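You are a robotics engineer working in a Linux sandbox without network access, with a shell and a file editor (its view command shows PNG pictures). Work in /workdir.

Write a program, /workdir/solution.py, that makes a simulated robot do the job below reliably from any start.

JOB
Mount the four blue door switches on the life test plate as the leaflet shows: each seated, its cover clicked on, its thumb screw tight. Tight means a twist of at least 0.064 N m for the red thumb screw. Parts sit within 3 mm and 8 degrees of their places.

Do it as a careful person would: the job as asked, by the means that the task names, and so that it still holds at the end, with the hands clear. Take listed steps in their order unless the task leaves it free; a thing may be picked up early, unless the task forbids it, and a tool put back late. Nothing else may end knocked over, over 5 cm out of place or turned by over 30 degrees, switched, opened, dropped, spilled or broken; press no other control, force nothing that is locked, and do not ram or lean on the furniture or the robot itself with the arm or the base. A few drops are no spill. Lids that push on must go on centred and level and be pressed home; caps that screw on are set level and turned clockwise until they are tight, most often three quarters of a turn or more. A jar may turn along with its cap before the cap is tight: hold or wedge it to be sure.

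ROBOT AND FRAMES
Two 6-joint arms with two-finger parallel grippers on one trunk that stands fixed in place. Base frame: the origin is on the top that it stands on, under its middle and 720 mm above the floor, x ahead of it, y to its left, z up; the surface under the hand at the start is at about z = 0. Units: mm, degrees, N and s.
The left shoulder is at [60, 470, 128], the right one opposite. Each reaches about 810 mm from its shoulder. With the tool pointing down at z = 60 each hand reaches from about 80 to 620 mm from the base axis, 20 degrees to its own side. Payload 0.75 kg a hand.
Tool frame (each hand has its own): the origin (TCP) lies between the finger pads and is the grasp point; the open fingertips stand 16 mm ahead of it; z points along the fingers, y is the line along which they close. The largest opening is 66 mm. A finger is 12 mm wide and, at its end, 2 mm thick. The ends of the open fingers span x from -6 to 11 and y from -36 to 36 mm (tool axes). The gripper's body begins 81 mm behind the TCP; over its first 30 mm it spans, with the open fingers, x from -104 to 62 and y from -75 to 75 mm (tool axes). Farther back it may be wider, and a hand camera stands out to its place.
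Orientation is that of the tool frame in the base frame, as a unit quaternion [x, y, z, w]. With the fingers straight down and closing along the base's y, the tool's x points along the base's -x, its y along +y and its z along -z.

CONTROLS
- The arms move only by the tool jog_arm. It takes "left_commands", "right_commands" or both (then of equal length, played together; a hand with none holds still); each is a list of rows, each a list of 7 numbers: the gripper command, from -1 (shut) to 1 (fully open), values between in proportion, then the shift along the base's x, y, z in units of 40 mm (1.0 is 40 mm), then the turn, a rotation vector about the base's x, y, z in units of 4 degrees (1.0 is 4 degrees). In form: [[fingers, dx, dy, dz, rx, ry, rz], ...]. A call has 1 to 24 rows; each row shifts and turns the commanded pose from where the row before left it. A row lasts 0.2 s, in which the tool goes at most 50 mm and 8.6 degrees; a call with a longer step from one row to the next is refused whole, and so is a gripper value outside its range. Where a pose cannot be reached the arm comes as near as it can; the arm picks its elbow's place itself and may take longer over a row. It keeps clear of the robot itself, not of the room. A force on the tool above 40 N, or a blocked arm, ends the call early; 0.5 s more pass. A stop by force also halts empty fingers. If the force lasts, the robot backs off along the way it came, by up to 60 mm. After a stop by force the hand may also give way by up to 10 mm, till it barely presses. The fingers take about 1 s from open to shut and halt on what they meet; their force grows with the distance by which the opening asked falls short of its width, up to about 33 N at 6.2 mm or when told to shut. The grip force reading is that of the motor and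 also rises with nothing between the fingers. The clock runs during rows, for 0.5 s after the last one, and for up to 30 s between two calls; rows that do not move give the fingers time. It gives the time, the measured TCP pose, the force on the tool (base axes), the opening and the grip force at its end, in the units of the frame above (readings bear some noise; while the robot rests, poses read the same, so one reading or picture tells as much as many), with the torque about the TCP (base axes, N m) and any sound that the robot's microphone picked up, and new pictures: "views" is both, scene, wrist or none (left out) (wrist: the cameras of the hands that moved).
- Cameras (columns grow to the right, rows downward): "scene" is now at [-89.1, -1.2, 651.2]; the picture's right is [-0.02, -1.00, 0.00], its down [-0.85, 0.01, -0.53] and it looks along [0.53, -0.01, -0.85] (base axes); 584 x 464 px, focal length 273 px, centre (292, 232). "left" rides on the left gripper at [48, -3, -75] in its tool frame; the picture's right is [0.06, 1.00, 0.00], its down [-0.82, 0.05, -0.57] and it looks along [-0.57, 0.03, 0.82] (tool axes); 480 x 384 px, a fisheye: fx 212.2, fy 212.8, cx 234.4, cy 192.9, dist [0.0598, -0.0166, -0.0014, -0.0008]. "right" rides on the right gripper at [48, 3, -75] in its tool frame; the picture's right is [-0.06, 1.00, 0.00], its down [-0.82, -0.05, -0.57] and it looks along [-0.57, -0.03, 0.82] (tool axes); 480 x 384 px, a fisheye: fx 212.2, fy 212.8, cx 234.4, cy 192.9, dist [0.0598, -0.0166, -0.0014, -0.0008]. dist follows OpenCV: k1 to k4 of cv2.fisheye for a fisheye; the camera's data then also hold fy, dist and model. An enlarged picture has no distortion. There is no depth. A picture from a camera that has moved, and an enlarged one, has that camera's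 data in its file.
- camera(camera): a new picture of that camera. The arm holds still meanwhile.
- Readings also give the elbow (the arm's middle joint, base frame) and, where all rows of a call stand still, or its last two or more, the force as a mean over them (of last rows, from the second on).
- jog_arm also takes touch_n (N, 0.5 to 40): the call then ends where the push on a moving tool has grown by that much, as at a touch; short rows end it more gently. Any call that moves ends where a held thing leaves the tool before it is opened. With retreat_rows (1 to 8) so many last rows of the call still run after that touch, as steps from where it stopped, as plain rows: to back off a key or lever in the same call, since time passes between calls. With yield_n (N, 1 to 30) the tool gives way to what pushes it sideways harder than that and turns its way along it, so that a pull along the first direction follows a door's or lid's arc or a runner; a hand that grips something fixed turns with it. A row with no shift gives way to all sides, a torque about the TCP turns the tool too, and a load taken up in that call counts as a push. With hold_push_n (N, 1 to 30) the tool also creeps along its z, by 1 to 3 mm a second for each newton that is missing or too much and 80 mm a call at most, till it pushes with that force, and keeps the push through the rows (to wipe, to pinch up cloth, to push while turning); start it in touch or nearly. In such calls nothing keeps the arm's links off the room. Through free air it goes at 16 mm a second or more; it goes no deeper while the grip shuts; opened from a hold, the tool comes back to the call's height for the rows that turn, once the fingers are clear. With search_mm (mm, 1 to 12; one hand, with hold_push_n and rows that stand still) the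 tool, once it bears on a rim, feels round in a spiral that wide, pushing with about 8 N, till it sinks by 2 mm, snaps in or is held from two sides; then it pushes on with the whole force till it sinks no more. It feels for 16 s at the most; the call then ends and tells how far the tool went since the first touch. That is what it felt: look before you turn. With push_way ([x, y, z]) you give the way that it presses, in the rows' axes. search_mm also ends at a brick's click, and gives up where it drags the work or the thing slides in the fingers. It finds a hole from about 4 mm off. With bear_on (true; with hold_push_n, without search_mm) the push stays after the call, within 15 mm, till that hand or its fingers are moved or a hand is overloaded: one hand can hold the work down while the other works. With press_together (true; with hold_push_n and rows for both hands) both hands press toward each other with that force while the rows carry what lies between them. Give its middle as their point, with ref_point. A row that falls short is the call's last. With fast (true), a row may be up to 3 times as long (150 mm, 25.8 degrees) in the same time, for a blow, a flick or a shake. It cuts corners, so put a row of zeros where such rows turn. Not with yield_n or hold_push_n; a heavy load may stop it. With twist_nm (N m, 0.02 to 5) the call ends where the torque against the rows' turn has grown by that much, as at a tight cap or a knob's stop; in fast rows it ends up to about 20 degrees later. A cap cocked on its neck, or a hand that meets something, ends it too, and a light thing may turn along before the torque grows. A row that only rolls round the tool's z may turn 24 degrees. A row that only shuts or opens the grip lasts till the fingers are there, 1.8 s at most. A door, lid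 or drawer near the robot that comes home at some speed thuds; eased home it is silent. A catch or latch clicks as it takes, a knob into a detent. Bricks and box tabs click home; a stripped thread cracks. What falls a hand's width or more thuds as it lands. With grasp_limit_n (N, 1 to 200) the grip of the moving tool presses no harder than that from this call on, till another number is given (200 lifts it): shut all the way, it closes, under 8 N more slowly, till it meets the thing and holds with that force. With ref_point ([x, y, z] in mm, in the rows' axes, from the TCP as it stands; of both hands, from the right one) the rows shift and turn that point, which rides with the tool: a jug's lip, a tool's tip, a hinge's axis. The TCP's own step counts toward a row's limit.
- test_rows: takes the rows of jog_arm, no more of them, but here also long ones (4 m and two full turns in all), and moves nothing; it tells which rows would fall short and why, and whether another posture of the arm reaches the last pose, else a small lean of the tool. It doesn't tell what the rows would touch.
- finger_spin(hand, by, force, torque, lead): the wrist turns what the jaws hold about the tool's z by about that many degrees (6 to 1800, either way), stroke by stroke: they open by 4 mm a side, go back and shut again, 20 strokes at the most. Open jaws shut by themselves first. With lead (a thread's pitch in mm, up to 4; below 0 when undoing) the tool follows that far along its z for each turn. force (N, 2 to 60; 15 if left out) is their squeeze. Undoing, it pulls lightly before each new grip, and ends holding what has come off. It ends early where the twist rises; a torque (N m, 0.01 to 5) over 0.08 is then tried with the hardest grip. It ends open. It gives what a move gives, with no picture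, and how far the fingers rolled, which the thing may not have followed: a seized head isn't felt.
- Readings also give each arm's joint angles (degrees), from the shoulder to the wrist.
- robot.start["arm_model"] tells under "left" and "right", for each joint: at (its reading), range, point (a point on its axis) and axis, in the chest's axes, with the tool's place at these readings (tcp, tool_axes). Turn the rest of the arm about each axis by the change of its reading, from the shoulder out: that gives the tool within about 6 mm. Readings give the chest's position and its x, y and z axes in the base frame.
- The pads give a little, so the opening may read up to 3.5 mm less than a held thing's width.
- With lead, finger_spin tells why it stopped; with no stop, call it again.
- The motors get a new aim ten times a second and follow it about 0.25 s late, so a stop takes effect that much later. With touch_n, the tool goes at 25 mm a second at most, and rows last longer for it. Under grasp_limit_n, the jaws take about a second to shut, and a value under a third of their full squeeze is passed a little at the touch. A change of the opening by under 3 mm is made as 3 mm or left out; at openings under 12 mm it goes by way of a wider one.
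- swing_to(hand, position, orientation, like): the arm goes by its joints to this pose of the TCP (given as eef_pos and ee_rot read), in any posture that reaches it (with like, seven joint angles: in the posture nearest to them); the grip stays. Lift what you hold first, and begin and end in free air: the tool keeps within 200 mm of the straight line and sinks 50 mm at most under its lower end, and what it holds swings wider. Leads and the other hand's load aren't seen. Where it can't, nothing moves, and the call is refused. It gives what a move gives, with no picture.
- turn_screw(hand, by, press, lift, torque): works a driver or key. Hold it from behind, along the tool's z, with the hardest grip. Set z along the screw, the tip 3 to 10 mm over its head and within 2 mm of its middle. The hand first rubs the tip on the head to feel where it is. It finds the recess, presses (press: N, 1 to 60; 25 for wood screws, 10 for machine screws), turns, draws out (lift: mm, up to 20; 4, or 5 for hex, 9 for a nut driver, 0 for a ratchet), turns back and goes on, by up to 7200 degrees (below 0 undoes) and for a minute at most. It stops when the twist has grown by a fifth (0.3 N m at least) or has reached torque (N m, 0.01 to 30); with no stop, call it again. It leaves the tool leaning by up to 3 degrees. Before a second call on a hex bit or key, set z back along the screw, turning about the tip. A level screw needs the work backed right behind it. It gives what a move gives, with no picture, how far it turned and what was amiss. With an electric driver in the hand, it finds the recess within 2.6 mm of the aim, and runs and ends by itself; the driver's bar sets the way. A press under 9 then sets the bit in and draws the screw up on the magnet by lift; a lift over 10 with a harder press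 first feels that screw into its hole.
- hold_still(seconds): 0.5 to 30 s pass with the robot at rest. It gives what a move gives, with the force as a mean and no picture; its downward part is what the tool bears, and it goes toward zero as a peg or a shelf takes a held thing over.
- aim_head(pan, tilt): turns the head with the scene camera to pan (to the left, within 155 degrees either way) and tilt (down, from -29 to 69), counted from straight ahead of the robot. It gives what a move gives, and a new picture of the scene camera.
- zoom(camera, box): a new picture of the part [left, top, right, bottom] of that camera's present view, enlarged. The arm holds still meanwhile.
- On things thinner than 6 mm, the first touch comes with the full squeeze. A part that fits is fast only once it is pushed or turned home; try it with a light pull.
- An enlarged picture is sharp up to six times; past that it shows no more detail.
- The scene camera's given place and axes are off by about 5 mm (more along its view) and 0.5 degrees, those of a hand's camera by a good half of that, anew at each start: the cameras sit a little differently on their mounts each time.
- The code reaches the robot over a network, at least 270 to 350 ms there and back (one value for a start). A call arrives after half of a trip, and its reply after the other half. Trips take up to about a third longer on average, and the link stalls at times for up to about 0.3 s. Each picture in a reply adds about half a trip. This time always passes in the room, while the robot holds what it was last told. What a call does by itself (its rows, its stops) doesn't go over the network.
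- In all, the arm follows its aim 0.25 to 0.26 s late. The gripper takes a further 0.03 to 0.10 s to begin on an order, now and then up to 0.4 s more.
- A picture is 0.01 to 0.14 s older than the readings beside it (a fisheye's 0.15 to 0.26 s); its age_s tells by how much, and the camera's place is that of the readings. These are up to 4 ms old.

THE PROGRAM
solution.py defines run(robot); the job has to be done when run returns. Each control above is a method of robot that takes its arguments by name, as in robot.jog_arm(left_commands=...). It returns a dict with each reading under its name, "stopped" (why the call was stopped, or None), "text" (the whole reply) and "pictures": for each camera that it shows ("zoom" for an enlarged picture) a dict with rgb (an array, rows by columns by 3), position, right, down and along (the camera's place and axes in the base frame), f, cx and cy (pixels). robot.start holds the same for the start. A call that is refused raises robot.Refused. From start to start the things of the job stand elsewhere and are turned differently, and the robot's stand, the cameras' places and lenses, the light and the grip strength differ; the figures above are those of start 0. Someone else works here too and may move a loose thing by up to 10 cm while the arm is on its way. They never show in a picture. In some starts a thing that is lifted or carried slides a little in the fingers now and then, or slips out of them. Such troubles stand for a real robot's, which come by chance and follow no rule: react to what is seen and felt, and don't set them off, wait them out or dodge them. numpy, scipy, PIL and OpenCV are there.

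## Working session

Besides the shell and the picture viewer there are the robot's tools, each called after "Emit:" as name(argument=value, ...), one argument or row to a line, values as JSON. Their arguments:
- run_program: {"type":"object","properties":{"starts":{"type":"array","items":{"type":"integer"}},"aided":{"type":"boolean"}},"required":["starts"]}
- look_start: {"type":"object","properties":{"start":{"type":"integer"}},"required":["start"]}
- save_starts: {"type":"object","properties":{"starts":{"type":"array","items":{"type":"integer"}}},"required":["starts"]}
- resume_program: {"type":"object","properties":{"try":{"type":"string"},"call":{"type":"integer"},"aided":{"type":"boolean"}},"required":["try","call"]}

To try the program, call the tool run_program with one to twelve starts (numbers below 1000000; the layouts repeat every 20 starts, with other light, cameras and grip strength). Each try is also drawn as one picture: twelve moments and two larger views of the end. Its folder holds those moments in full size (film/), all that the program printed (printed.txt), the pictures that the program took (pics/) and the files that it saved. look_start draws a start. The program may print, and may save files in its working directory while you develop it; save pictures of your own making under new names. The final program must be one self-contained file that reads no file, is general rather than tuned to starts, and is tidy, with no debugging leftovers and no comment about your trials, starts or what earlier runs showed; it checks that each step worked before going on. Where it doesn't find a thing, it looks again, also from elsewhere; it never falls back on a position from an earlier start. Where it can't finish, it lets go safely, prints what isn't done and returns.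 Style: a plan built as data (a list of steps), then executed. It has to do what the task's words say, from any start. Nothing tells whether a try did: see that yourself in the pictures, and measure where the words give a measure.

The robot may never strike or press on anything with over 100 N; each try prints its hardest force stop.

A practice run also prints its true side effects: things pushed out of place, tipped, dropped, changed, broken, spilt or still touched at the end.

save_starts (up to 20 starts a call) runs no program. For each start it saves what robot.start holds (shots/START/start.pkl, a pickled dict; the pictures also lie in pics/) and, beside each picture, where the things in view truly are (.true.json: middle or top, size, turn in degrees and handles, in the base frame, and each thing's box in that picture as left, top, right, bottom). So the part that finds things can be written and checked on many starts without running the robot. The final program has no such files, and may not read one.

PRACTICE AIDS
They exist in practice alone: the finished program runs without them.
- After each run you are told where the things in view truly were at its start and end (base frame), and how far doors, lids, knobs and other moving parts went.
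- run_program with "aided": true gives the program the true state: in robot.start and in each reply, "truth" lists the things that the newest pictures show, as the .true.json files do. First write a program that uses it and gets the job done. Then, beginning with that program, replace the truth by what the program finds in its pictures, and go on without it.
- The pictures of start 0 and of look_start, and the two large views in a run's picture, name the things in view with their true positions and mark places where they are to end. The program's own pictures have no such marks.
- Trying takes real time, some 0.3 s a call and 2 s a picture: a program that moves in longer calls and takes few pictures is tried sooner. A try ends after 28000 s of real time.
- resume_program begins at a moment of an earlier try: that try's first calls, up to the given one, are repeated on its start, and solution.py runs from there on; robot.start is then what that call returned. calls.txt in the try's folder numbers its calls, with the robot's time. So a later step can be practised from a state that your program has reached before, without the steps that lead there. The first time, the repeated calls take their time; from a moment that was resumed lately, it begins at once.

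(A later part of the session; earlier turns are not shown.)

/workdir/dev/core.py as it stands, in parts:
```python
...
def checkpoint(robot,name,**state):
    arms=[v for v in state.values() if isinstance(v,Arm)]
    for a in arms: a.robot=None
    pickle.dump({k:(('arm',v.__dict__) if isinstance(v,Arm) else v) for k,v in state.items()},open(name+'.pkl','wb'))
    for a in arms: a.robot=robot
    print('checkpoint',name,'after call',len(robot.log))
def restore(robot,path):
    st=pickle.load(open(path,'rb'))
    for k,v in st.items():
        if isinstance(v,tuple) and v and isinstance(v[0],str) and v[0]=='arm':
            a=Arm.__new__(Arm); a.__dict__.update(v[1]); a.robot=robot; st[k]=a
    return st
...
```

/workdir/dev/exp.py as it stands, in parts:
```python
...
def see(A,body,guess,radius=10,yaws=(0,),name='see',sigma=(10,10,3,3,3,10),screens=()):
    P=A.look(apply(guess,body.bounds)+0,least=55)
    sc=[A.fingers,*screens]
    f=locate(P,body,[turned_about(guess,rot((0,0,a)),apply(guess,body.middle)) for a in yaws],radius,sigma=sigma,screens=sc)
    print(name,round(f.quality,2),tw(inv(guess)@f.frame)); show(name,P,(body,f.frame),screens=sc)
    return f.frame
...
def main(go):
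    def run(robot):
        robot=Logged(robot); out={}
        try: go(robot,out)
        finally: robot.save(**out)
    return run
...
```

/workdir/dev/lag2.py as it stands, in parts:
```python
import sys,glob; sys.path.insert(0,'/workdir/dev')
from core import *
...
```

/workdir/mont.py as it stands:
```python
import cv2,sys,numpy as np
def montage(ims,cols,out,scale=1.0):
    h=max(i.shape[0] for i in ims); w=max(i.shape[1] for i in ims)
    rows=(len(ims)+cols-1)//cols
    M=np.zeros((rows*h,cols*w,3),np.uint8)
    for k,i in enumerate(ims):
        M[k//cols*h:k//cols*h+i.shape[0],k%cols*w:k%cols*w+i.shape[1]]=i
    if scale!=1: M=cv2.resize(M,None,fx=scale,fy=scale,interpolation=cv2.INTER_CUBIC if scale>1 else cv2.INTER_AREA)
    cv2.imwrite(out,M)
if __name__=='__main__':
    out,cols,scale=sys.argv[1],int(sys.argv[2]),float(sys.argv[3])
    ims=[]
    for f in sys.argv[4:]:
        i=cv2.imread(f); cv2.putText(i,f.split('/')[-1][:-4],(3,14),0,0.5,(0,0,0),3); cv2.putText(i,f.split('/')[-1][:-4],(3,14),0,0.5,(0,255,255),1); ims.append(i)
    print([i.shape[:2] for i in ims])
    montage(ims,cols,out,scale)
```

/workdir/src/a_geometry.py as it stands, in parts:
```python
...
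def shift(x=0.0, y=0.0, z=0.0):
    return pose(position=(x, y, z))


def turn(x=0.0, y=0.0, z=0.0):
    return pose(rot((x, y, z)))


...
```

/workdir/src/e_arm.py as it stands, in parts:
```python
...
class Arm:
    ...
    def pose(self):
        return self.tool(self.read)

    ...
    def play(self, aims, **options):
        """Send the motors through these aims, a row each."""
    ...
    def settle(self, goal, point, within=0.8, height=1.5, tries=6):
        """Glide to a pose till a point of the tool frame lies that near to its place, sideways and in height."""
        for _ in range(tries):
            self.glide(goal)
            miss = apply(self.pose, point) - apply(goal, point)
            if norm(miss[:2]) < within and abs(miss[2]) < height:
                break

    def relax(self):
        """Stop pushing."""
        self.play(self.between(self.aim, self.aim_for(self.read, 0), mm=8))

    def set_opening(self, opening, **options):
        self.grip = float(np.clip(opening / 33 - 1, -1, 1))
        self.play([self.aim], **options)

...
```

View /workdir/pics/m.png

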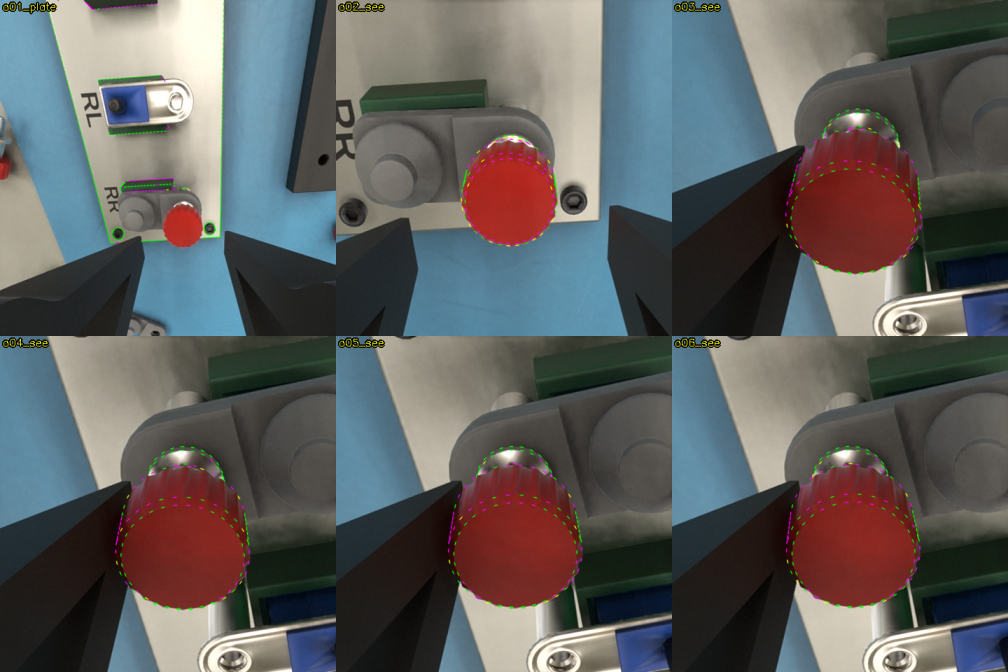

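```bash
cd /workdir; cat >> dev/exp.py <<'EOF'
def roll(A,to,step=22,**kw):
    n=int(abs(to-A.aim[5])/step)+1; a=A.aim.copy(); e=a.copy(); e[5]=to
    A.play([a+(e-a)*(k+1)/n for k in range(n)],**kw)
EOF
cat > solution.py <<'EOF'
import sys; sys.path.insert(0,'/workdir/dev')
from exp import *
def go(robot,out):
    s=restore(robot,'/workdir/runs/025_start0/ready.pkl'); L,R,F=s['L'],s['R'],s['F']
    A=R
    S=F@shift(HOLE-.3,-78,37.5); G=S@shift(z=25+16-1)@turn(z=-90)@DOWN
    def rep(n): 
        r=A.reply; print(n,'err',A.pose[:3,3]-G[:3,3],'F',r['right_contact_force'],'M',r['right_moment'],'lag6 %.2f'%(A.aim-A.read)[5],'open',A.opening,r['right_grasp_force'],[l for l in r['text'].split('\n') if l.startswith(('heard','stopped'))])
    A.set_opening(30)
    for k in range(8):
        roll(A,-165); rep('back')
        A.set_opening(0,grasp_limit_n=10); rep('shut')
        for to in (-55,55,165):
            roll(A,to); rep(to)
        A.set_opening(30); rep('open')
        see(A,SCREW,S,radius=5,sigma=(1,1,5,2,2,.1))
        if k in (0,3): checkpoint(robot,'k%d'%k,L=L,R=R,F=F)
        if 'crack' in str([l['r']['text'] for l in robot.log]): break
run=main(go)
EOF
```

```text
(no output)
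```

Emit:
resume_program(
  try="025_start0",
  call=167,
)

```text
start 0: the program crashed; ended at 397 s after 40 calls; force stops 0; side effects: life screw is still touched; picture: runs/026_start0/film.png
truly, at the start (base frame, mm): blue door switch middle [144.0, 188.0, 8.0], turned -172.0 degrees; blue door switch middle [338.0, 334.0, 14.0], turned 157.0 degrees; blue door switch middle [440.0, 180.0, 8.0], turned -134.0 degrees; blue door switch middle [181.0, 288.0, 8.0], turned 122.0 degrees; grey switch cover middle [349.0, -103.0, 8.0], turned -22.0 degrees; red thumb screw middle [464.0, -62.0, 10.0], turned 23.0 degrees; grey switch cover middle [199.0, -109.0, 8.0], turned 41.0 degrees; red thumb screw middle [313.0, -226.0, 10.0], turned -30.0 degrees; grey switch cover middle [422.0, -143.0, 8.0], turned -11.0 degrees; red thumb screw middle [141.0, 76.0, 10.0], turned -107.0 degrees; grey switch cover middle [276.0, -162.0, 8.0], turned -32.0 degrees; red thumb screw middle [209.0, 10.0, 10.0], turned 51.0 degrees; black rubber boot middle [388.0, -570.0, 11.0], turned -90.0 degrees; leaflet middle [587.0, -470.0, 133.0], turned -90.0 degrees; coil spring middle [373.0, -319.0, 23.0], turned -90.0 degrees; brown switch housing middle [290.0, -568.0, 18.0], turned -78.0 degrees
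truly, at the end (base frame, mm): blue door switch middle [144.0, 188.0, 8.0], turned -172.0 degrees; blue door switch middle [314.0, -28.0, 28.0], turned -1.0 degrees; blue door switch middle [440.0, 180.0, 8.0], turned -134.0 degrees; blue door switch middle [314.0, 24.0, 28.0], turned 0.0 degrees; grey switch cover middle [314.0, -28.0, 45.0], turned -1.0 degrees; red thumb screw middle [464.0, -62.0, 10.0], turned 23.0 degrees; grey switch cover middle [199.0, -109.0, 8.0], turned 41.0 degrees; red thumb screw middle [328.0, -28.0, 53.0], turned -92.0 degrees; grey switch cover middle [422.0, -143.0, 8.0], turned -11.0 degrees; red thumb screw middle [141.0, 76.0, 10.0], turned -107.0 degrees; grey switch cover middle [276.0, -162.0, 8.0], turned -32.0 degrees; red thumb screw middle [209.0, 10.0, 10.0], turned 51.0 degrees; boot tip middle [300.0, -28.0, 55.0], slid to 0.0 (shut 0.0, open 4.0); switch plunger middle [300.0, 24.0, 47.0], slid to 0.0 (shut 0.0, open 8.0); boot tip middle [409.0, -140.0, 18.0], slid to 0.0 (shut 0.0, open 4.0); boot tip middle [264.0, -155.0, 18.0], slid to 0.0 (shut 0.0, open 4.0)
truly, parts that move: boot tip slides from 0 (shut) to 4 (open) mm: 0 at the start, 0 to 0 on the way, 0 at the end; switch plunger slides from 0 (shut) to 8 (open) mm: 0 at the start, 0 to 0 on the way, 0 at the end
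3, 0.04] lag6 0.30 open 29.4 0.1 []
see 0.44 [ 1.24  0.48 -3.23  0.97 -0.96  0.  ]
back err [1.33 2.1  2.63] F [0.0, 0.4, 0.8] M [0.0, -0.04, -0.02] lag6 -0.49 open 29.4 0.0 []
shut err [2.14 1.61 2.73] F [0.6, 0.4, -0.8] M [0.02, -0.09, -0.03] lag6 0.13 open 18.6 8.6 []
-55 err [ 1.46 -2.35  2.37] F [-3.0, -5.4, 2.6] M [-0.04, 0.03, 0.04] lag6 0.81 open 18.6 8.3 []
55 err [-1.64 -0.27  2.23] F [-1.1, -2.5, 0.6] M [-0.16, 0.05, 0.07] lag6 0.55 open 18.6 8.6 []
165 err [0.72 1.81 2.15] F [1.0, 1.2, -0.2] M [-0.02, 0.02, 0.03] lag6 0.90 open 18.6 9.1 []
open err [0.92 1.71 2.14] F [0.3, 0.5, 0.0] M [-0.01, 0.03, 0.01] lag6 0.35 open 29.4 0.2 []
see 0.43 [ 0.97  0.74 -3.89  0.88 -0.74  0.  ]
checkpoint k3 after call 29
back err [0.6  0.92 2.73] F [-1.2, -1.8, -0.4] M [0.03, 0.0, 0.0] lag6 -0.82 open 29.4 0.1 []
shut err [2.04 1.51 2.72] F [1.0, -0.7, 0.3] M [0.0, -0.07, -0.02] lag6 0.02 open 18.6 8.6 []
-55 err [ 1.37 -1.96  2.58] F [-2.9, -5.9, 0.1] M [-0.01, -0.01, 0.14] lag6 0.77 open 18.6 8.9 []
55 err [2.61 0.02 2.49] F [0.3, -1.2, -0.4] M [-0.03, 0.03, 0.12] lag6 1.07 open 18.9 10.1 []
165 err [0.73 1.53 2.57] F [0.4, 0.2, 1.5] M [-0.05, 0.03, 0.09] lag6 1.01 open 18.9 9.1 []
open err [1.02 1.52 2.65] F [-0.1, -1.6, -0.3] M [0.01, 0.01, 0.07] lag6 0.50 open 29.4 0.1 []
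see 0.28 [ 2.16  2.11 -0.99  0.14 -0.26  0.  ]
back err [2.15 2.6  2.84] F [0.6, 1.4, -0.4] M [-0.03, -0.07, -0.03] lag6 -0.42 open 29.4 0.0 []
shut err [1.93 1.61 3.02] F [1.0, -0.2, -0.7] M [0.01, -0.09, 0.05] lag6 0.11 open 18.6 8.3 []
-55 err [  8.86 -10.1    2.99] F [-3.7, -13.3, 7.1] M [-0.06, 0.06, 0.18] lag6 1.47 open 12.4 5.2 []
Traceback (most recent call last):
  File "/workdir/dev/exp.py", line 32, in run
    try: go(robot,out)
         ~~^^^^^^^^^^^
  File "solution.py", line 14, in go
    roll(A,to); rep(to)
    ~~~~^^^^^^
  File "/workdir/dev/exp.py", line 90, in roll
    A.play([a+(e-a)*(k+1)/n for k in range(n)],**kw)
    ~~~~~~^^^^^^^^^^^^^^^^^^^^^^^^^^^^^^^^^^^^^^^^^^
  File "/workdir/src/e_arm.py", line 147, in play
    raise Trouble(f"the {self.side} arm was held up ({self.reply['stopped'] or 'out of reach'})")
core.Trouble: the right arm was held up (stopped in row 3 (right hand): the held thing left the tool; the commanded pose is now the measured one)
```

```bash
cd /workdir; cat runs/026_start0/printed.txt | head -42; python3 mont.py pics/m.png 4 0.6 runs/026_start0/o*.png
```

```text
back err [1.61 0.91 2.51] F [0.0, -1.5, -0.6] M [0.03, -0.04, -0.03] lag6 -0.87 open 30.1 0.2 []
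shut err [1.11 0.72 2.73] F [-1.2, -1.8, -1.1] M [0.07, -0.05, -0.01] lag6 -0.25 open 18.6 8.3 []
-55 err [ 1.07 -1.46  2.68] F [-2.5, -6.6, 1.2] M [-0.07, 0.01, 0.05] lag6 0.47 open 18.6 7.8 []
55 err [-0.63 -0.15  2.25] F [-2.3, -2.6, -0.1] M [-0.1, 0.08, 0.01] lag6 0.85 open 18.6 8.1 []
165 err [0.39 0.93 2.13] F [-1.8, -2.7, -0.4] M [-0.04, -0.01, 0.02] lag6 0.67 open 18.6 8.3 []
open err [1.02 1.91 2.24] F [0.6, 0.6, 0.4] M [-0.02, -0.01, 0.02] lag6 0.28 open 29.4 0.0 []
see 0.49 [ 0.59 -0.19 -2.21  0.16 -0.2  -0.  ]
checkpoint k0 after call 8
back err [1.54 2.89 2.44] F [0.9, 2.3, -0.1] M [-0.03, -0.01, -0.04] lag6 -0.61 open 29.4 0.1 []
shut err [2.23 1.51 2.32] F [0.5, -1.0, 0.9] M [0.01, -0.08, 0.02] lag6 -0.12 open 18.6 7.7 []
-55 err [ 1.16 -2.25  2.18] F [-3.2, -5.2, 3.1] M [-0.01, 0.04, 0.08] lag6 0.52 open 18.6 7.8 []
55 err [-1.13  0.14  1.94] F [-2.3, -3.3, 1.7] M [-0.15, 0.06, 0.04] lag6 0.72 open 18.6 8.1 []
165 err [0.81 1.32 1.84] F [0.8, -0.7, 0.2] M [-0.05, 0.0, 0.01] lag6 0.77 open 18.6 7.9 []
open err [0.9  1.21 1.91] F [0.1, -1.3, -0.5] M [0.03, 0.0, 0.03] lag6 0.13 open 29.4 0.0 []
see 0.56 [-0.08 -0.44 -3.32  0.06  0.23 -0.  ]
back err [1.13 2.1  2.13] F [0.8, 2.2, 0.2] M [0.0, 0.02, -0.04] lag6 -0.72 open 29.4 0.0 []
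shut err [2.14 1.71 2.33] F [1.5, -0.9, -0.5] M [0.06, -0.03, -0.04] lag6 0.01 open 18.6 8.2 []
-55 err [ 1.47 -2.65  1.87] F [-1.6, -5.1, 1.3] M [-0.02, 0.0, 0.08] lag6 0.71 open 18.6 9.2 []
55 err [-1.74 -0.16  1.84] F [-2.2, -2.0, -0.3] M [-0.07, 0.0, 0.05] lag6 0.78 open 18.6 8.3 []
165 err [0.81 1.71 1.83] F [1.3, 0.8, -0.1] M [-0.07, -0.02, 0.03] lag6 0.72 open 18.6 9.2 []
open err [-0.61  1.03  2.16] F [-1.7, -2.7, -1.6] M [0.03, -0.03, 0.04] lag6 0.30 open 29.4 0.1 []
see 0.44 [ 1.24  0.48 -3.23  0.97 -0.96  0.  ]
back err [1.33 2.1  2.63] F [0.0, 0.4, 0.8] M [0.0, -0.04, -0.02] lag6 -0.49 open 29.4 0.0 []
shut err [2.14 1.61 2.73] F [0.6, 0.4, -0.8] M [0.02, -0.09, -0.03] lag6 0.13 open 18.6 8.6 []
-55 err [ 1.46 -2.35  2.37] F [-3.0, -5.4, 2.6] M [-0.04, 0.03, 0.04] lag6 0.81 open 18.6 8.3 []
55 err [-1.64 -0.27  2.23] F [-1.1, -2.5, 0.6] M [-0.16, 0.05, 0.07] lag6 0.55 open 18.6 8.6 []
165 err [0.72 1.81 2.15] F [1.0, 1.2, -0.2] M [-0.02, 0.02, 0.03] lag6 0.90 open 18.6 9.1 []
open err [0.92 1.71 2.14] F [0.3, 0.5, 0.0] M [-0.01, 0.03, 0.01] lag6 0.35 open 29.4 0.2 []
see 0.43 [ 0.97  0.74 -3.89  0.88 -0.74  0.  ]
checkpoint k3 after call 29
back err [0.6  0.92 2.73] F [-1.2, -1.8, -0.4] M [0.03, 0.0, 0.0] lag6 -0.82 open 29.4 0.1 []
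shut err [2.04 1.51 2.72] F [1.0, -0.7, 0.3] M [0.0, -0.07, -0.02] lag6 0.02 open 18.6 8.6 []
-55 err [ 1.37 -1.96  2.58] F [-2.9, -5.9, 0.1] M [-0.01, -0.01, 0.14] lag6 0.77 open 18.6 8.9 []
55 err [2.61 0.02 2.49] F [0.3, -1.2, -0.4] M [-0.03, 0.03, 0.12] lag6 1.07 open 18.9 10.1 []
165 err [0.73 1.53 2.57] F [0.4, 0.2, 1.5] M [-0.05, 0.03, 0.09] lag6 1.01 open 18.9 9.1 []
open err [1.02 1.52 2.65] F [-0.1, -1.6, -0.3] M [0.01, 0.01, 0.07] lag6 0.50 open 29.4 0.1 []
see 0.28 [ 2.16  2.11 -0.99  0.14 -0.26  0.  ]
back err [2.15 2.6  2.84] F [0.6, 1.4, -0.4] M [-0.03, -0.07, -0.03] lag6 -0.42 open 29.4 0.0 []
shut err [1.93 1.61 3.02] F [1.0, -0.2, -0.7] M [0.01, -0.09, 0.05] lag6 0.11 open 18.6 8.3 []
-55 err [  8.86 -10.1    2.99] F [-3.7, -13.3, 7.1] M [-0.06, 0.06, 0.18] lag6 1.47 open 12.4 5.2 []
Traceback (most recent call last):
[(480, 480), (480, 480), (480, 480), (480, 480), (480, 480)]
```

View /workdir/pics/m.png

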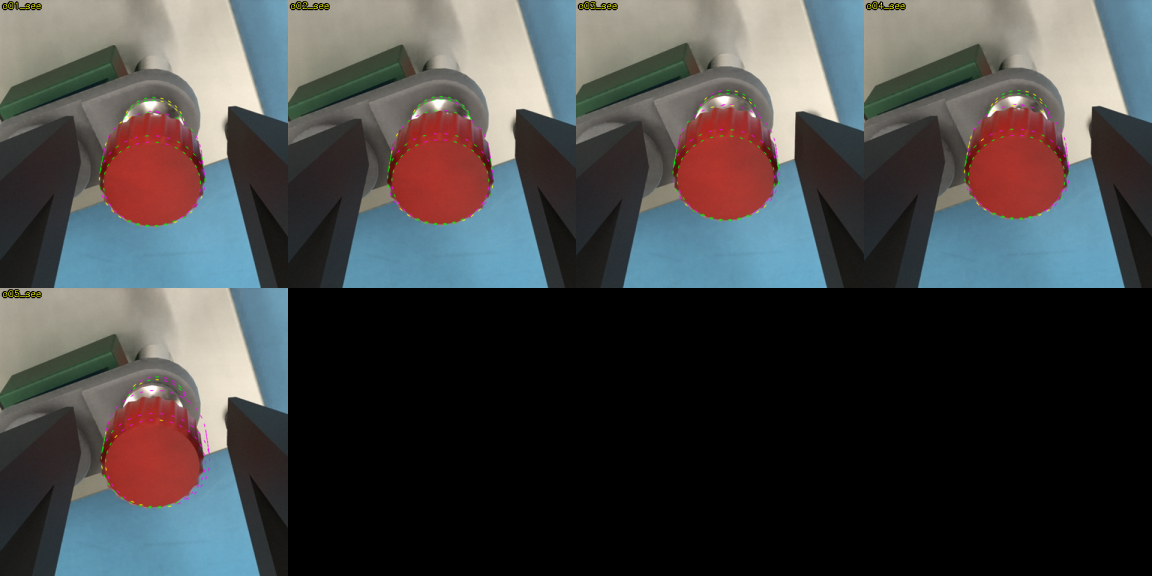

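```bash
cd /workdir; cat > solution.py <<'EOF'
import sys; sys.path.insert(0,'/workdir/dev')
from exp import *
def go(robot,out):
    s=restore(robot,'/workdir/runs/026_start0/k3.pkl'); L,R,F=s['L'],s['R'],s['F']
    A=R
    S=F@shift(HOLE,-78,37.5); G=S@shift(z=25+16-1)@turn(z=-90)@DOWN
    def rep(n): 
        r=A.reply; print(n,'q6 %.1f'%A.read[5],A.pose[:3,3]-G[:3,3],'M',r['right_moment'][2],'lag6 %.2f'%(A.aim-A.read)[5],A.opening,r['right_grasp_force'],[l for l in r['text'].split('\n') if l.startswith(('heard','stopped'))] or '')
    roll(A,-165); G=pose(A.pose[:3,:3],G[:3,3])@shift(x=-1); A.settle(G,(0,0,10)); A.relax(); rep('back')
    A.set_opening(0,grasp_limit_n=200); A.relax(); rep('shut')
    checkpoint(robot,'shut',L=L,R=R,F=F)
    for k in range(60):
        roll(A,A.aim[5]+(8 if (A.aim-A.read)[5]<1 else 4),step=4.1); rep(k)
        if 'crack' in A.reply['text']: break
    for k in range(3): roll(A,A.aim[5]+8,step=4.1); rep(k)
run=main(go)
EOF
```

```text
(no output)
```

Emit:
resume_program(
  try="026_start0",
  call=196,
)

```text
start 0: the program crashed; ended at 425 s after 40 calls; force stops 0; side effects: none; picture: runs/027_start0/film.png
truly, at the start (base frame, mm): blue door switch middle [144.0, 188.0, 8.0], turned -172.0 degrees; blue door switch middle [338.0, 334.0, 14.0], turned 157.0 degrees; blue door switch middle [440.0, 180.0, 8.0], turned -134.0 degrees; blue door switch middle [181.0, 288.0, 8.0], turned 122.0 degrees; grey switch cover middle [349.0, -103.0, 8.0], turned -22.0 degrees; red thumb screw middle [464.0, -62.0, 10.0], turned 23.0 degrees; grey switch cover middle [199.0, -109.0, 8.0], turned 41.0 degrees; red thumb screw middle [313.0, -226.0, 10.0], turned -30.0 degrees; grey switch cover middle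 [422.0, -143.0, 8.0], turned -11.0 degrees; red thumb screw middle [141.0, 76.0, 10.0], turned -107.0 degrees; grey switch cover middle [276.0, -162.0, 8.0], turned -32.0 degrees; red thumb screw middle [209.0, 10.0, 10.0], turned 51.0 degrees; black rubber boot middle [388.0, -570.0, 11.0], turned -90.0 degrees; leaflet middle [587.0, -470.0, 133.0], turned -90.0 degrees; coil spring middle [373.0, -319.0, 23.0], turned -90.0 degrees; brown switch housing middle [290.0, -568.0, 18.0], turned -78.0 degrees
truly, at the end (base frame, mm): blue door switch middle [144.0, 188.0, 8.0], turned -172.0 degrees; blue door switch middle [314.0, -28.0, 28.0], turned -1.0 degrees; blue door switch middle [440.0, 180.0, 8.0], turned -134.0 degrees; blue door switch middle [314.0, 24.0, 28.0], turned 0.0 degrees; grey switch cover middle [314.0, -28.0, 45.0], turned -1.0 degrees; red thumb screw middle [464.0, -62.0, 10.0], turned 23.0 degrees; grey switch cover middle [199.0, -109.0, 8.0], turned 41.0 degrees; red thumb screw middle [328.0, -28.0, 53.0], turned -92.0 degrees; grey switch cover middle [422.0, -143.0, 8.0], turned -11.0 degrees; red thumb screw middle [141.0, 76.0, 10.0], turned -107.0 degrees; grey switch cover middle [276.0, -162.0, 8.0], turned -32.0 degrees; red thumb screw middle [209.0, 10.0, 10.0], turned 51.0 degrees; boot tip middle [300.0, -28.0, 55.0], slid to 0.0 (shut 0.0, open 4.0); switch plunger middle [300.0, 24.0, 47.0], slid to 0.0 (shut 0.0, open 8.0); screw holder middle [418.0, 50.0, 8.0], turned -90.0 degrees; boot tip middle [264.0, -155.0, 18.0], slid to 0.0 (shut 0.0, open 4.0)
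truly, parts that move: boot tip slides from 0 (shut) to 4 (open) mm: 0 at the start, 0 to 0 on the way, 0 at the end; switch plunger slides from 0 (shut) to 8 (open) mm: 0 at the start, 0 to 0 on the way, 0 at the end
06 lag6 0.67 18.0 33.0 
8 q6 -93.2 [-0.26  0.77  0.82] M 0.03 lag6 0.45 18.0 32.8 
9 q6 -85.3 [-0.25  0.86  0.82] M 0.02 lag6 0.60 18.0 32.5 
10 q6 -77.4 [-0.15  0.96  0.82] M 0.05 lag6 0.71 18.0 32.9 
11 q6 -69.2 [-0.05  0.96  0.82] M 0.04 lag6 0.50 18.0 33.4 
12 q6 -61.8 [0.05 1.16 0.82] M 0.11 lag6 1.06 18.0 33.0 
13 q6 -57.8 [0.05 1.26 0.82] M 0.16 lag6 1.08 18.0 32.9 
14 q6 -53.7 [0.16 1.27 0.83] M 0.18 lag6 0.98 18.0 33.2 
15 q6 -45.8 [0.25 1.26 0.82] M 0.2 lag6 1.14 18.0 33.2 
16 q6 -42.0 [0.45 0.77 0.82] M 0.34 lag6 1.26 18.0 33.8 
17 q6 -37.6 [0.73 0.17 0.69] M 0.27 lag6 0.86 18.3 33.0 
18 q6 -29.6 [ 0.63 -0.13  0.68] M 0.19 lag6 0.88 18.3 33.4 
19 q6 -21.6 [ 0.53 -0.23  0.79] M 0.05 lag6 0.87 18.0 33.0 
20 q6 -13.9 [ 0.43 -0.22  0.8 ] M 0.28 lag6 1.24 18.0 33.2 
21 q6 -10.1 [0.53 0.07 0.8 ] M 0.28 lag6 1.39 18.0 33.2 
22 q6 -6.0 [0.44 0.07 0.8 ] M 0.31 lag6 1.33 18.3 32.9 
23 q6 -1.6 [0.44 0.27 0.81] M 0.25 lag6 0.86 18.3 33.5 
24 q6 6.3 [0.65 0.38 0.82] M 0.11 lag6 1.00 18.0 33.0 
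25 q6 10.5 [0.24 0.08 0.82] M 0.17 lag6 0.78 18.0 32.7 
26 q6 18.0 [-0.38 -0.31  0.92] M 0.33 lag6 1.26 18.0 33.1 
27 q6 21.9 [-0.78 -0.51  0.92] M 0.38 lag6 1.35 18.0 32.5 
28 q6 26.3 [-1.39 -0.6   0.94] M 0.27 lag6 1.01 18.3 33.0 
29 q6 30.4 [-2.2  -0.69  1.06] M 0.08 lag6 0.94 18.0 33.0 
30 q6 38.4 [-3.52 -0.6   1.16] M 0.21 lag6 0.89 17.7 32.5 
31 q6 46.2 [-5.23 -0.5   0.98] M 0.16 lag6 1.06 17.1 33.5 
32 q6 50.7 [-6.53 -0.09  1.12] M -0.03 lag6 0.64 15.8 32.1 
33 q6 58.6 [-7.63  0.51  1.05] M 0.01 lag6 0.74 14.9 33.0 
Traceback (most recent call last):
  File "/workdir/dev/exp.py", line 32, in run
    try: go(robot,out)
         ~~^^^^^^^^^^^
  File "solution.py", line 13, in go
    roll(A,A.aim[5]+(8 if (A.aim-A.read)[5]<1 else 4),step=4.1); rep(k)
    ~~~~^^^^^^^^^^^^^^^^^^^^^^^^^^^^^^^^^^^^^^^^^^^^^^^^^^^^^^^
  File "/workdir/dev/exp.py", line 90, in roll
    A.play([a+(e-a)*(k+1)/n for k in range(n)],**kw)
    ~~~~~~^^^^^^^^^^^^^^^^^^^^^^^^^^^^^^^^^^^^^^^^^^
  File "/workdir/src/e_arm.py", line 147, in play
    raise Trouble(f"the {self.side} arm was held up ({self.reply['stopped'] or 'out of reach'})")
core.Trouble: the right arm was held up (stopped in row 2 (right hand): the held thing left the tool; the commanded pose is now the measured one)
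```

```bash
cd /workdir; cat runs/027_start0/printed.txt | head -45
```

```text
back q6 -164.6 [0.34 0.18 0.72] M -0.08 lag6 0.00 29.4 0.1 
shut q6 -164.7 [ 0.03 -0.02  0.92] M -0.01 lag6 0.00 18.0 33.0 
checkpoint shut after call 5
0 q6 -157.5 [-0.06  0.08  0.83] M 0.07 lag6 0.78 18.0 32.5 
1 q6 -149.7 [-0.07  0.18  0.83] M 0.05 lag6 0.98 18.0 33.3 
2 q6 -141.5 [-0.16  0.28  0.83] M 0.04 lag6 0.82 18.0 33.2 
3 q6 -133.5 [-0.16  0.37  0.82] M 0.05 lag6 0.76 18.0 33.1 
4 q6 -125.3 [-0.16  0.48  0.83] M 0.04 lag6 0.60 18.0 32.8 
5 q6 -117.5 [-0.36  0.46  0.81] M 0.03 lag6 0.84 18.0 32.9 
6 q6 -109.5 [-0.26  0.56  0.81] M 0.04 lag6 0.80 18.0 33.3 
7 q6 -101.4 [-0.25  0.67  0.83] M 0.06 lag6 0.67 18.0 33.0 
8 q6 -93.2 [-0.26  0.77  0.82] M 0.03 lag6 0.45 18.0 32.8 
9 q6 -85.3 [-0.25  0.86  0.82] M 0.02 lag6 0.60 18.0 32.5 
10 q6 -77.4 [-0.15  0.96  0.82] M 0.05 lag6 0.71 18.0 32.9 
11 q6 -69.2 [-0.05  0.96  0.82] M 0.04 lag6 0.50 18.0 33.4 
12 q6 -61.8 [0.05 1.16 0.82] M 0.11 lag6 1.06 18.0 33.0 
13 q6 -57.8 [0.05 1.26 0.82] M 0.16 lag6 1.08 18.0 32.9 
14 q6 -53.7 [0.16 1.27 0.83] M 0.18 lag6 0.98 18.0 33.2 
15 q6 -45.8 [0.25 1.26 0.82] M 0.2 lag6 1.14 18.0 33.2 
16 q6 -42.0 [0.45 0.77 0.82] M 0.34 lag6 1.26 18.0 33.8 
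17 q6 -37.6 [0.73 0.17 0.69] M 0.27 lag6 0.86 18.3 33.0 
18 q6 -29.6 [ 0.63 -0.13  0.68] M 0.19 lag6 0.88 18.3 33.4 
19 q6 -21.6 [ 0.53 -0.23  0.79] M 0.05 lag6 0.87 18.0 33.0 
20 q6 -13.9 [ 0.43 -0.22  0.8 ] M 0.28 lag6 1.24 18.0 33.2 
21 q6 -10.1 [0.53 0.07 0.8 ] M 0.28 lag6 1.39 18.0 33.2 
22 q6 -6.0 [0.44 0.07 0.8 ] M 0.31 lag6 1.33 18.3 32.9 
23 q6 -1.6 [0.44 0.27 0.81] M 0.25 lag6 0.86 18.3 33.5 
24 q6 6.3 [0.65 0.38 0.82] M 0.11 lag6 1.00 18.0 33.0 
25 q6 10.5 [0.24 0.08 0.82] M 0.17 lag6 0.78 18.0 32.7 
26 q6 18.0 [-0.38 -0.31  0.92] M 0.33 lag6 1.26 18.0 33.1 
27 q6 21.9 [-0.78 -0.51  0.92] M 0.38 lag6 1.35 18.0 32.5 
28 q6 26.3 [-1.39 -0.6   0.94] M 0.27 lag6 1.01 18.3 33.0 
29 q6 30.4 [-2.2  -0.69  1.06] M 0.08 lag6 0.94 18.0 33.0 
30 q6 38.4 [-3.52 -0.6   1.16] M 0.21 lag6 0.89 17.7 32.5 
31 q6 46.2 [-5.23 -0.5   0.98] M 0.16 lag6 1.06 17.1 33.5 
32 q6 50.7 [-6.53 -0.09  1.12] M -0.03 lag6 0.64 15.8 32.1 
33 q6 58.6 [-7.63  0.51  1.05] M 0.01 lag6 0.74 14.9 33.0 
Traceback (most recent call last):
  File "/workdir/dev/exp.py", line 32, in run
    try: go(robot,out)
         ~~^^^^^^^^^^^
```

```bash
cd /workdir; ls -la . src dev; wc -l src/* dev/*.py; cat src/a_geometry.py src/b_body.py
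```

```text
.:
total 40
drwxr-xr-x  8 agent agent 4096 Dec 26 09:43 .
drwxr-xr-x 22 root  root  4096 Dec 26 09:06 ..
drwxr-xr-x  3 agent agent 4096 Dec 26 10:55 dev
-rw-r--r--  1 agent agent  816 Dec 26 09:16 mont.py
drwxr-xr-x  2 agent agent 4096 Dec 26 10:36 pics
drwxr-xr-x 45 agent agent 4096 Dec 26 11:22 runs
drwxr-xr-x 22 agent agent 4096 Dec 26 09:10 shots
-rw-r--r--  1 agent agent  921 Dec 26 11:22 solution.py
drwxr-xr-x  2 agent agent 4096 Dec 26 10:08 src
drwxr-xr-x  3 agent agent 4096 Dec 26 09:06 start0

dev:
total 70916
drwxr-xr-x 3 agent agent     4096 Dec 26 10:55 .
drwxr-xr-x 8 agent agent     4096 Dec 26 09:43 ..
drwxr-xr-x 2 agent agent     4096 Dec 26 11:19 __pycache__
-rw-r--r-- 1 agent agent      467 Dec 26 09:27 an1.py
-rw-r--r-- 1 agent agent     1251 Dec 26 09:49 an2.py
-rw-r--r-- 1 agent agent      841 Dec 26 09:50 an3.py
-rw-r--r-- 1 agent agent     3789 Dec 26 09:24 base.py
-rw-r--r-- 1 agent agent    93487 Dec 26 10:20 cal1.pkl
-rw-r--r-- 1 agent agent     1747 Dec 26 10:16 cal1.py
-rw-r--r-- 1 agent agent     2273 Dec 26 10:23 cal2.py
-rw-r--r-- 1 agent agent     2848 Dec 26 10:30 core.py
-rw-r--r-- 1 agent agent     4756 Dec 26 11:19 exp.py
-rw-r--r-- 1 agent agent     1716 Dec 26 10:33 exp_cal.py
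-rw-r--r-- 1 agent agent     1318 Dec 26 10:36 exp_switch.py
-rw-r--r-- 1 agent agent 20831846 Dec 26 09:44 fit1.pkl
-rw-r--r-- 1 agent agent     1594 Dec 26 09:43 fit1.py
-rw-r--r-- 1 agent agent 25798113 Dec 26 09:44 fit2.pkl
-rw-r--r-- 1 agent agent     1537 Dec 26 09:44 fit2.py
-rw-r--r-- 1 agent agent 25798102 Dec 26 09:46 fit3.pkl
-rw-r--r-- 1 agent agent     1441 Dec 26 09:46 fit3.py
-rw-r--r-- 1 agent agent     2573 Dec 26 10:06 fit4.py
-rw-r--r-- 1 agent agent     1121 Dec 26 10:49 lag1.py
-rw-r--r-- 1 agent agent     1434 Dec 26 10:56 lag2.py
-rw-r--r-- 1 agent agent     5014 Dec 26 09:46 pm.py

src:
total 52
drwxr-xr-x 2 agent agent  4096 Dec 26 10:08 .
drwxr-xr-x 8 agent agent  4096 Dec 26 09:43 ..
-rw-r--r-- 1 agent agent  2008 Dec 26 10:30 a_geometry.py
-rw-r--r-- 1 agent agent  5373 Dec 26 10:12 b_body.py
-rw-r--r-- 1 agent agent  3346 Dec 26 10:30 c_models.py
-rw-r--r-- 1 agent agent 12040 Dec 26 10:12 d_vision.py
-rw-r--r-- 1 agent agent 11420 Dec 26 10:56 e_arm.py
-rw-r--r-- 1 agent agent  3548 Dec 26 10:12 f_survey.py
   76 src/a_geometry.py
   99 src/b_body.py
   64 src/c_models.py
  230 src/d_vision.py
  217 src/e_arm.py
   56 src/f_survey.py
    9 dev/an1.py
   24 dev/an2.py
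   15 dev/an3.py
   76 dev/base.py
   24 dev/cal1.py
   41 dev/cal2.py
   48 dev/core.py
   90 dev/exp.py
   36 dev/exp_cal.py
   36 dev/exp_switch.py
   21 dev/fit1.py
   19 dev/fit2.py
   17 dev/fit3.py
   45 dev/fit4.py
   18 dev/lag1.py
   23 dev/lag2.py
   69 dev/pm.py
 1353 total
import itertools
from dataclasses import dataclass, field
from functools import cached_property

import cv2
import numpy as np
from numpy.linalg import inv, norm
from scipy.optimize import least_squares
from scipy.spatial import ConvexHull
from scipy.spatial.transform import Rotation

cv2.setNumThreads(1)


# ---------------------------------------------------------------- geometry (mm, degrees)

UP = np.array([0.0, 0.0, 1.0])


def rot(vector):
    """Rotation matrix of a rotation vector."""
    return cv2.Rodrigues(np.radians(np.asarray(vector, float)))[0]


def rotvec(matrix):
    return Rotation.from_matrix(matrix[:3, :3]).as_rotvec(degrees=True)


def pose(rotation=np.eye(3), position=(0, 0, 0)):
    matrix = np.eye(4)
    matrix[:3, :3], matrix[:3, 3] = rotation, position
    return matrix


def shift(x=0.0, y=0.0, z=0.0):
    return pose(position=(x, y, z))


def turn(x=0.0, y=0.0, z=0.0):
    return pose(rot((x, y, z)))


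def twist(values):
    """The pose given by a shift and a rotation vector."""
    return pose(rot(values[3:]), values[:3])


def apply(frame, points):
    return np.asarray(points, float) @ frame[:3, :3].T + frame[:3, 3]


def unit(vectors):
    return vectors / np.maximum(norm(vectors, axis=-1, keepdims=True), 1e-9)


def angle_between(a, b):
    return np.degrees(np.arccos(np.clip(unit(np.asarray(a, float)) @ unit(np.asarray(b, float)), -1, 1)))


def least_turn(a, b):
    """The smallest rotation that takes direction a to direction b."""
    return rot(unit(np.cross(a, b)) * angle_between(a, b))


def turned_about(frame, rotation, point):
    """The frame after a rotation about a point."""
    return shift(*point) @ pose(rotation) @ shift(*-np.asarray(point)) @ frame


def gap(a, b):
    """Distance and angle between two poses."""
    return norm(a[:3, 3] - b[:3, 3]), norm(rotvec(a[:3, :3] @ b[:3, :3].T))


def blend(a, b, share):
    return pose(rot(rotvec(b[:3, :3] @ a[:3, :3].T) * share) @ a[:3, :3], a[:3, 3] + (b[:3, 3] - a[:3, 3]) * share)


# ---------------------------------------------------------------- solid models

ANY, BLUE, RED, GREEN, DARK, GREY, STEEL, MIRROR = range(8)   # what a surface looks like


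def box(x0, x1, y0, y1, z0, z1):
    return np.array(list(itertools.product((x0, x1), (y0, y1), (z0, z1))), float)


def arc(x, y, radius, start=0, span=360, count=24):
    angles = np.radians(start + np.linspace(0, span, count, endpoint=span < 360))
    return np.c_[x + radius * np.cos(angles), y + radius * np.sin(angles)]


def at_height(outline, z):
    return np.c_[outline, np.full(len(outline), z)]


def prism(outline, z0, z1):
    return np.vstack([at_height(outline, z0), at_height(outline, z1)])


def lathe(x, y, *profile, count=24):
    """Corners of a round solid about a vertical axis; the profile lists (radius, z)."""
    return np.vstack([at_height(arc(x, y, radius, count=count), z) for radius, z in profile])


class Body:
    """A thing made of convex solids, (corners, stuff) each, with level rings that mark its holes."""

    def __init__(self, solids, rings=(), spacing=1.5):
        self.solids = [corners for corners, _ in solids]
        self.stuff = [stuff for _, stuff in solids]
        self.corners = np.vstack([*self.solids, *rings])
        self.planes, self.balls, edges, first = [], [], [], 0
        for corners in self.solids:
            hull = ConvexHull(corners)
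            self.planes.append(np.unique(hull.equations.round(5), axis=0))
            middle = (corners.min(0) + corners.max(0)) / 2
            self.balls.append((middle, norm(corners - middle, axis=1).max()))
            for face, (triangle, others) in enumerate(zip(hull.simplices, hull.neighbors)):
                for k, other in enumerate(others):
                    normals = hull.equations[[face, other], :3]
                    if face < other and normals[0] @ normals[1] < 0.9999:
                        edges.append((*(first + np.delete(triangle, k)), normals, False))
            first += len(corners)
        for ring in rings:
            edges += [(first + k, first + (k + 1) % len(ring), np.array([UP, UP]), True) for k in range(len(ring))]
            first += len(ring)
        samples = []
        for i, j, normals, is_ring in edges:
            length = norm(self.corners[j] - self.corners[i])
            count = max(1, round(length / spacing))
            samples += [(i, j, (k + 0.5) / count, length / count, normals, is_ring) for k in range(count)]
        self.i, self.j, self.share, self.length, self.normals, self.is_ring = map(np.array, zip(*samples))
        run = self.corners[self.j] - self.corners[self.i]
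        self.points, self.tangents = self.corners[self.i] + run * self.share[:, None], unit(run)
        self.sharp = self.is_ring | ((self.normals[:, 0] * self.normals[:, 1]).sum(1) < 0.85)
        self.low, self.high = self.corners.min(0), self.corners.max(0)
        self.middle, self.bounds = (self.low + self.high) / 2, box(*np.c_[self.low, self.high].ravel())

    def cast(self, origin, rays):
        """Range, stuff and surface normal of what each unit ray meets first."""
        ranges, stuff, normals = np.full(len(rays), np.inf), np.full(len(rays), ANY), np.zeros((len(rays), 3))
        for planes, (middle, radius), material in zip(self.planes, self.balls, self.stuff):
            offset = middle - origin
            near = np.flatnonzero(offset @ offset - (rays @ offset) ** 2 <= radius ** 2)
            if not len(near):
                continue
            slope = rays[near] @ planes[:, :3].T
            slope[np.abs(slope) < 1e-9] = 1e-9
            reach = -(planes[:, :3] @ origin + planes[:, 3]) / slope
            entries = np.where(slope < 0, reach, -np.inf)
            entry = entries.max(1)
            hit = (entry < np.where(slope > 0, reach, np.inf).min(1)) & (entry > 0) & (entry < ranges[near])
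            near = near[hit]
            ranges[near], stuff[near], normals[near] = entry[hit], material, planes[entries[hit].argmax(1), :3]
        return ranges, stuff, normals

    def outline(self, eye, screens=()):
        """Edge samples that an eye sees past the screens, (body, pose) each, and the stuff on their two sides."""
        sight = self.points - eye
        facing = np.einsum("nkd,nd->nk", self.normals, sight) < 0
        index = np.flatnonzero(np.where(self.sharp, facing.any(1), facing[:, 0] != facing[:, 1]))
        ranges, rays = norm(sight[index], axis=1), unit(sight[index])
        across = np.cross(rays, self.tangents[index])
        keep = (self.cast(eye, rays)[0] > ranges - 0.4) & (norm(across, axis=1) > 0.3)
        for body, frame in screens:
            keep &= body.cast(apply(inv(frame), eye), rays @ frame[:3, :3])[0] > ranges
        index, across = index[keep], unit(across[keep])
        sides = np.vstack([sight[index] - 0.3 * across, sight[index] + 0.3 * across])
        ranges, stuff, normals = (v.reshape(2, len(index), *v.shape[1:]) for v in self.cast(eye, unit(sides)))
        creased = ((normals[0] * normals[1]).sum(1) < 0.85) & (stuff[0] != MIRROR) & (stuff[0] != DARK)
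        stepped = np.abs(np.minimum(ranges[0], 1e4) - np.minimum(ranges[1], 1e4)) > 2.5
        keep = self.is_ring[index] | (stuff[0] != stuff[1]) | ((stuff[0] != ANY) & (creased | stepped))
        stuff[:, self.is_ring[index]] = ANY
        return index[keep], across[keep], stuff[:, keep]
```

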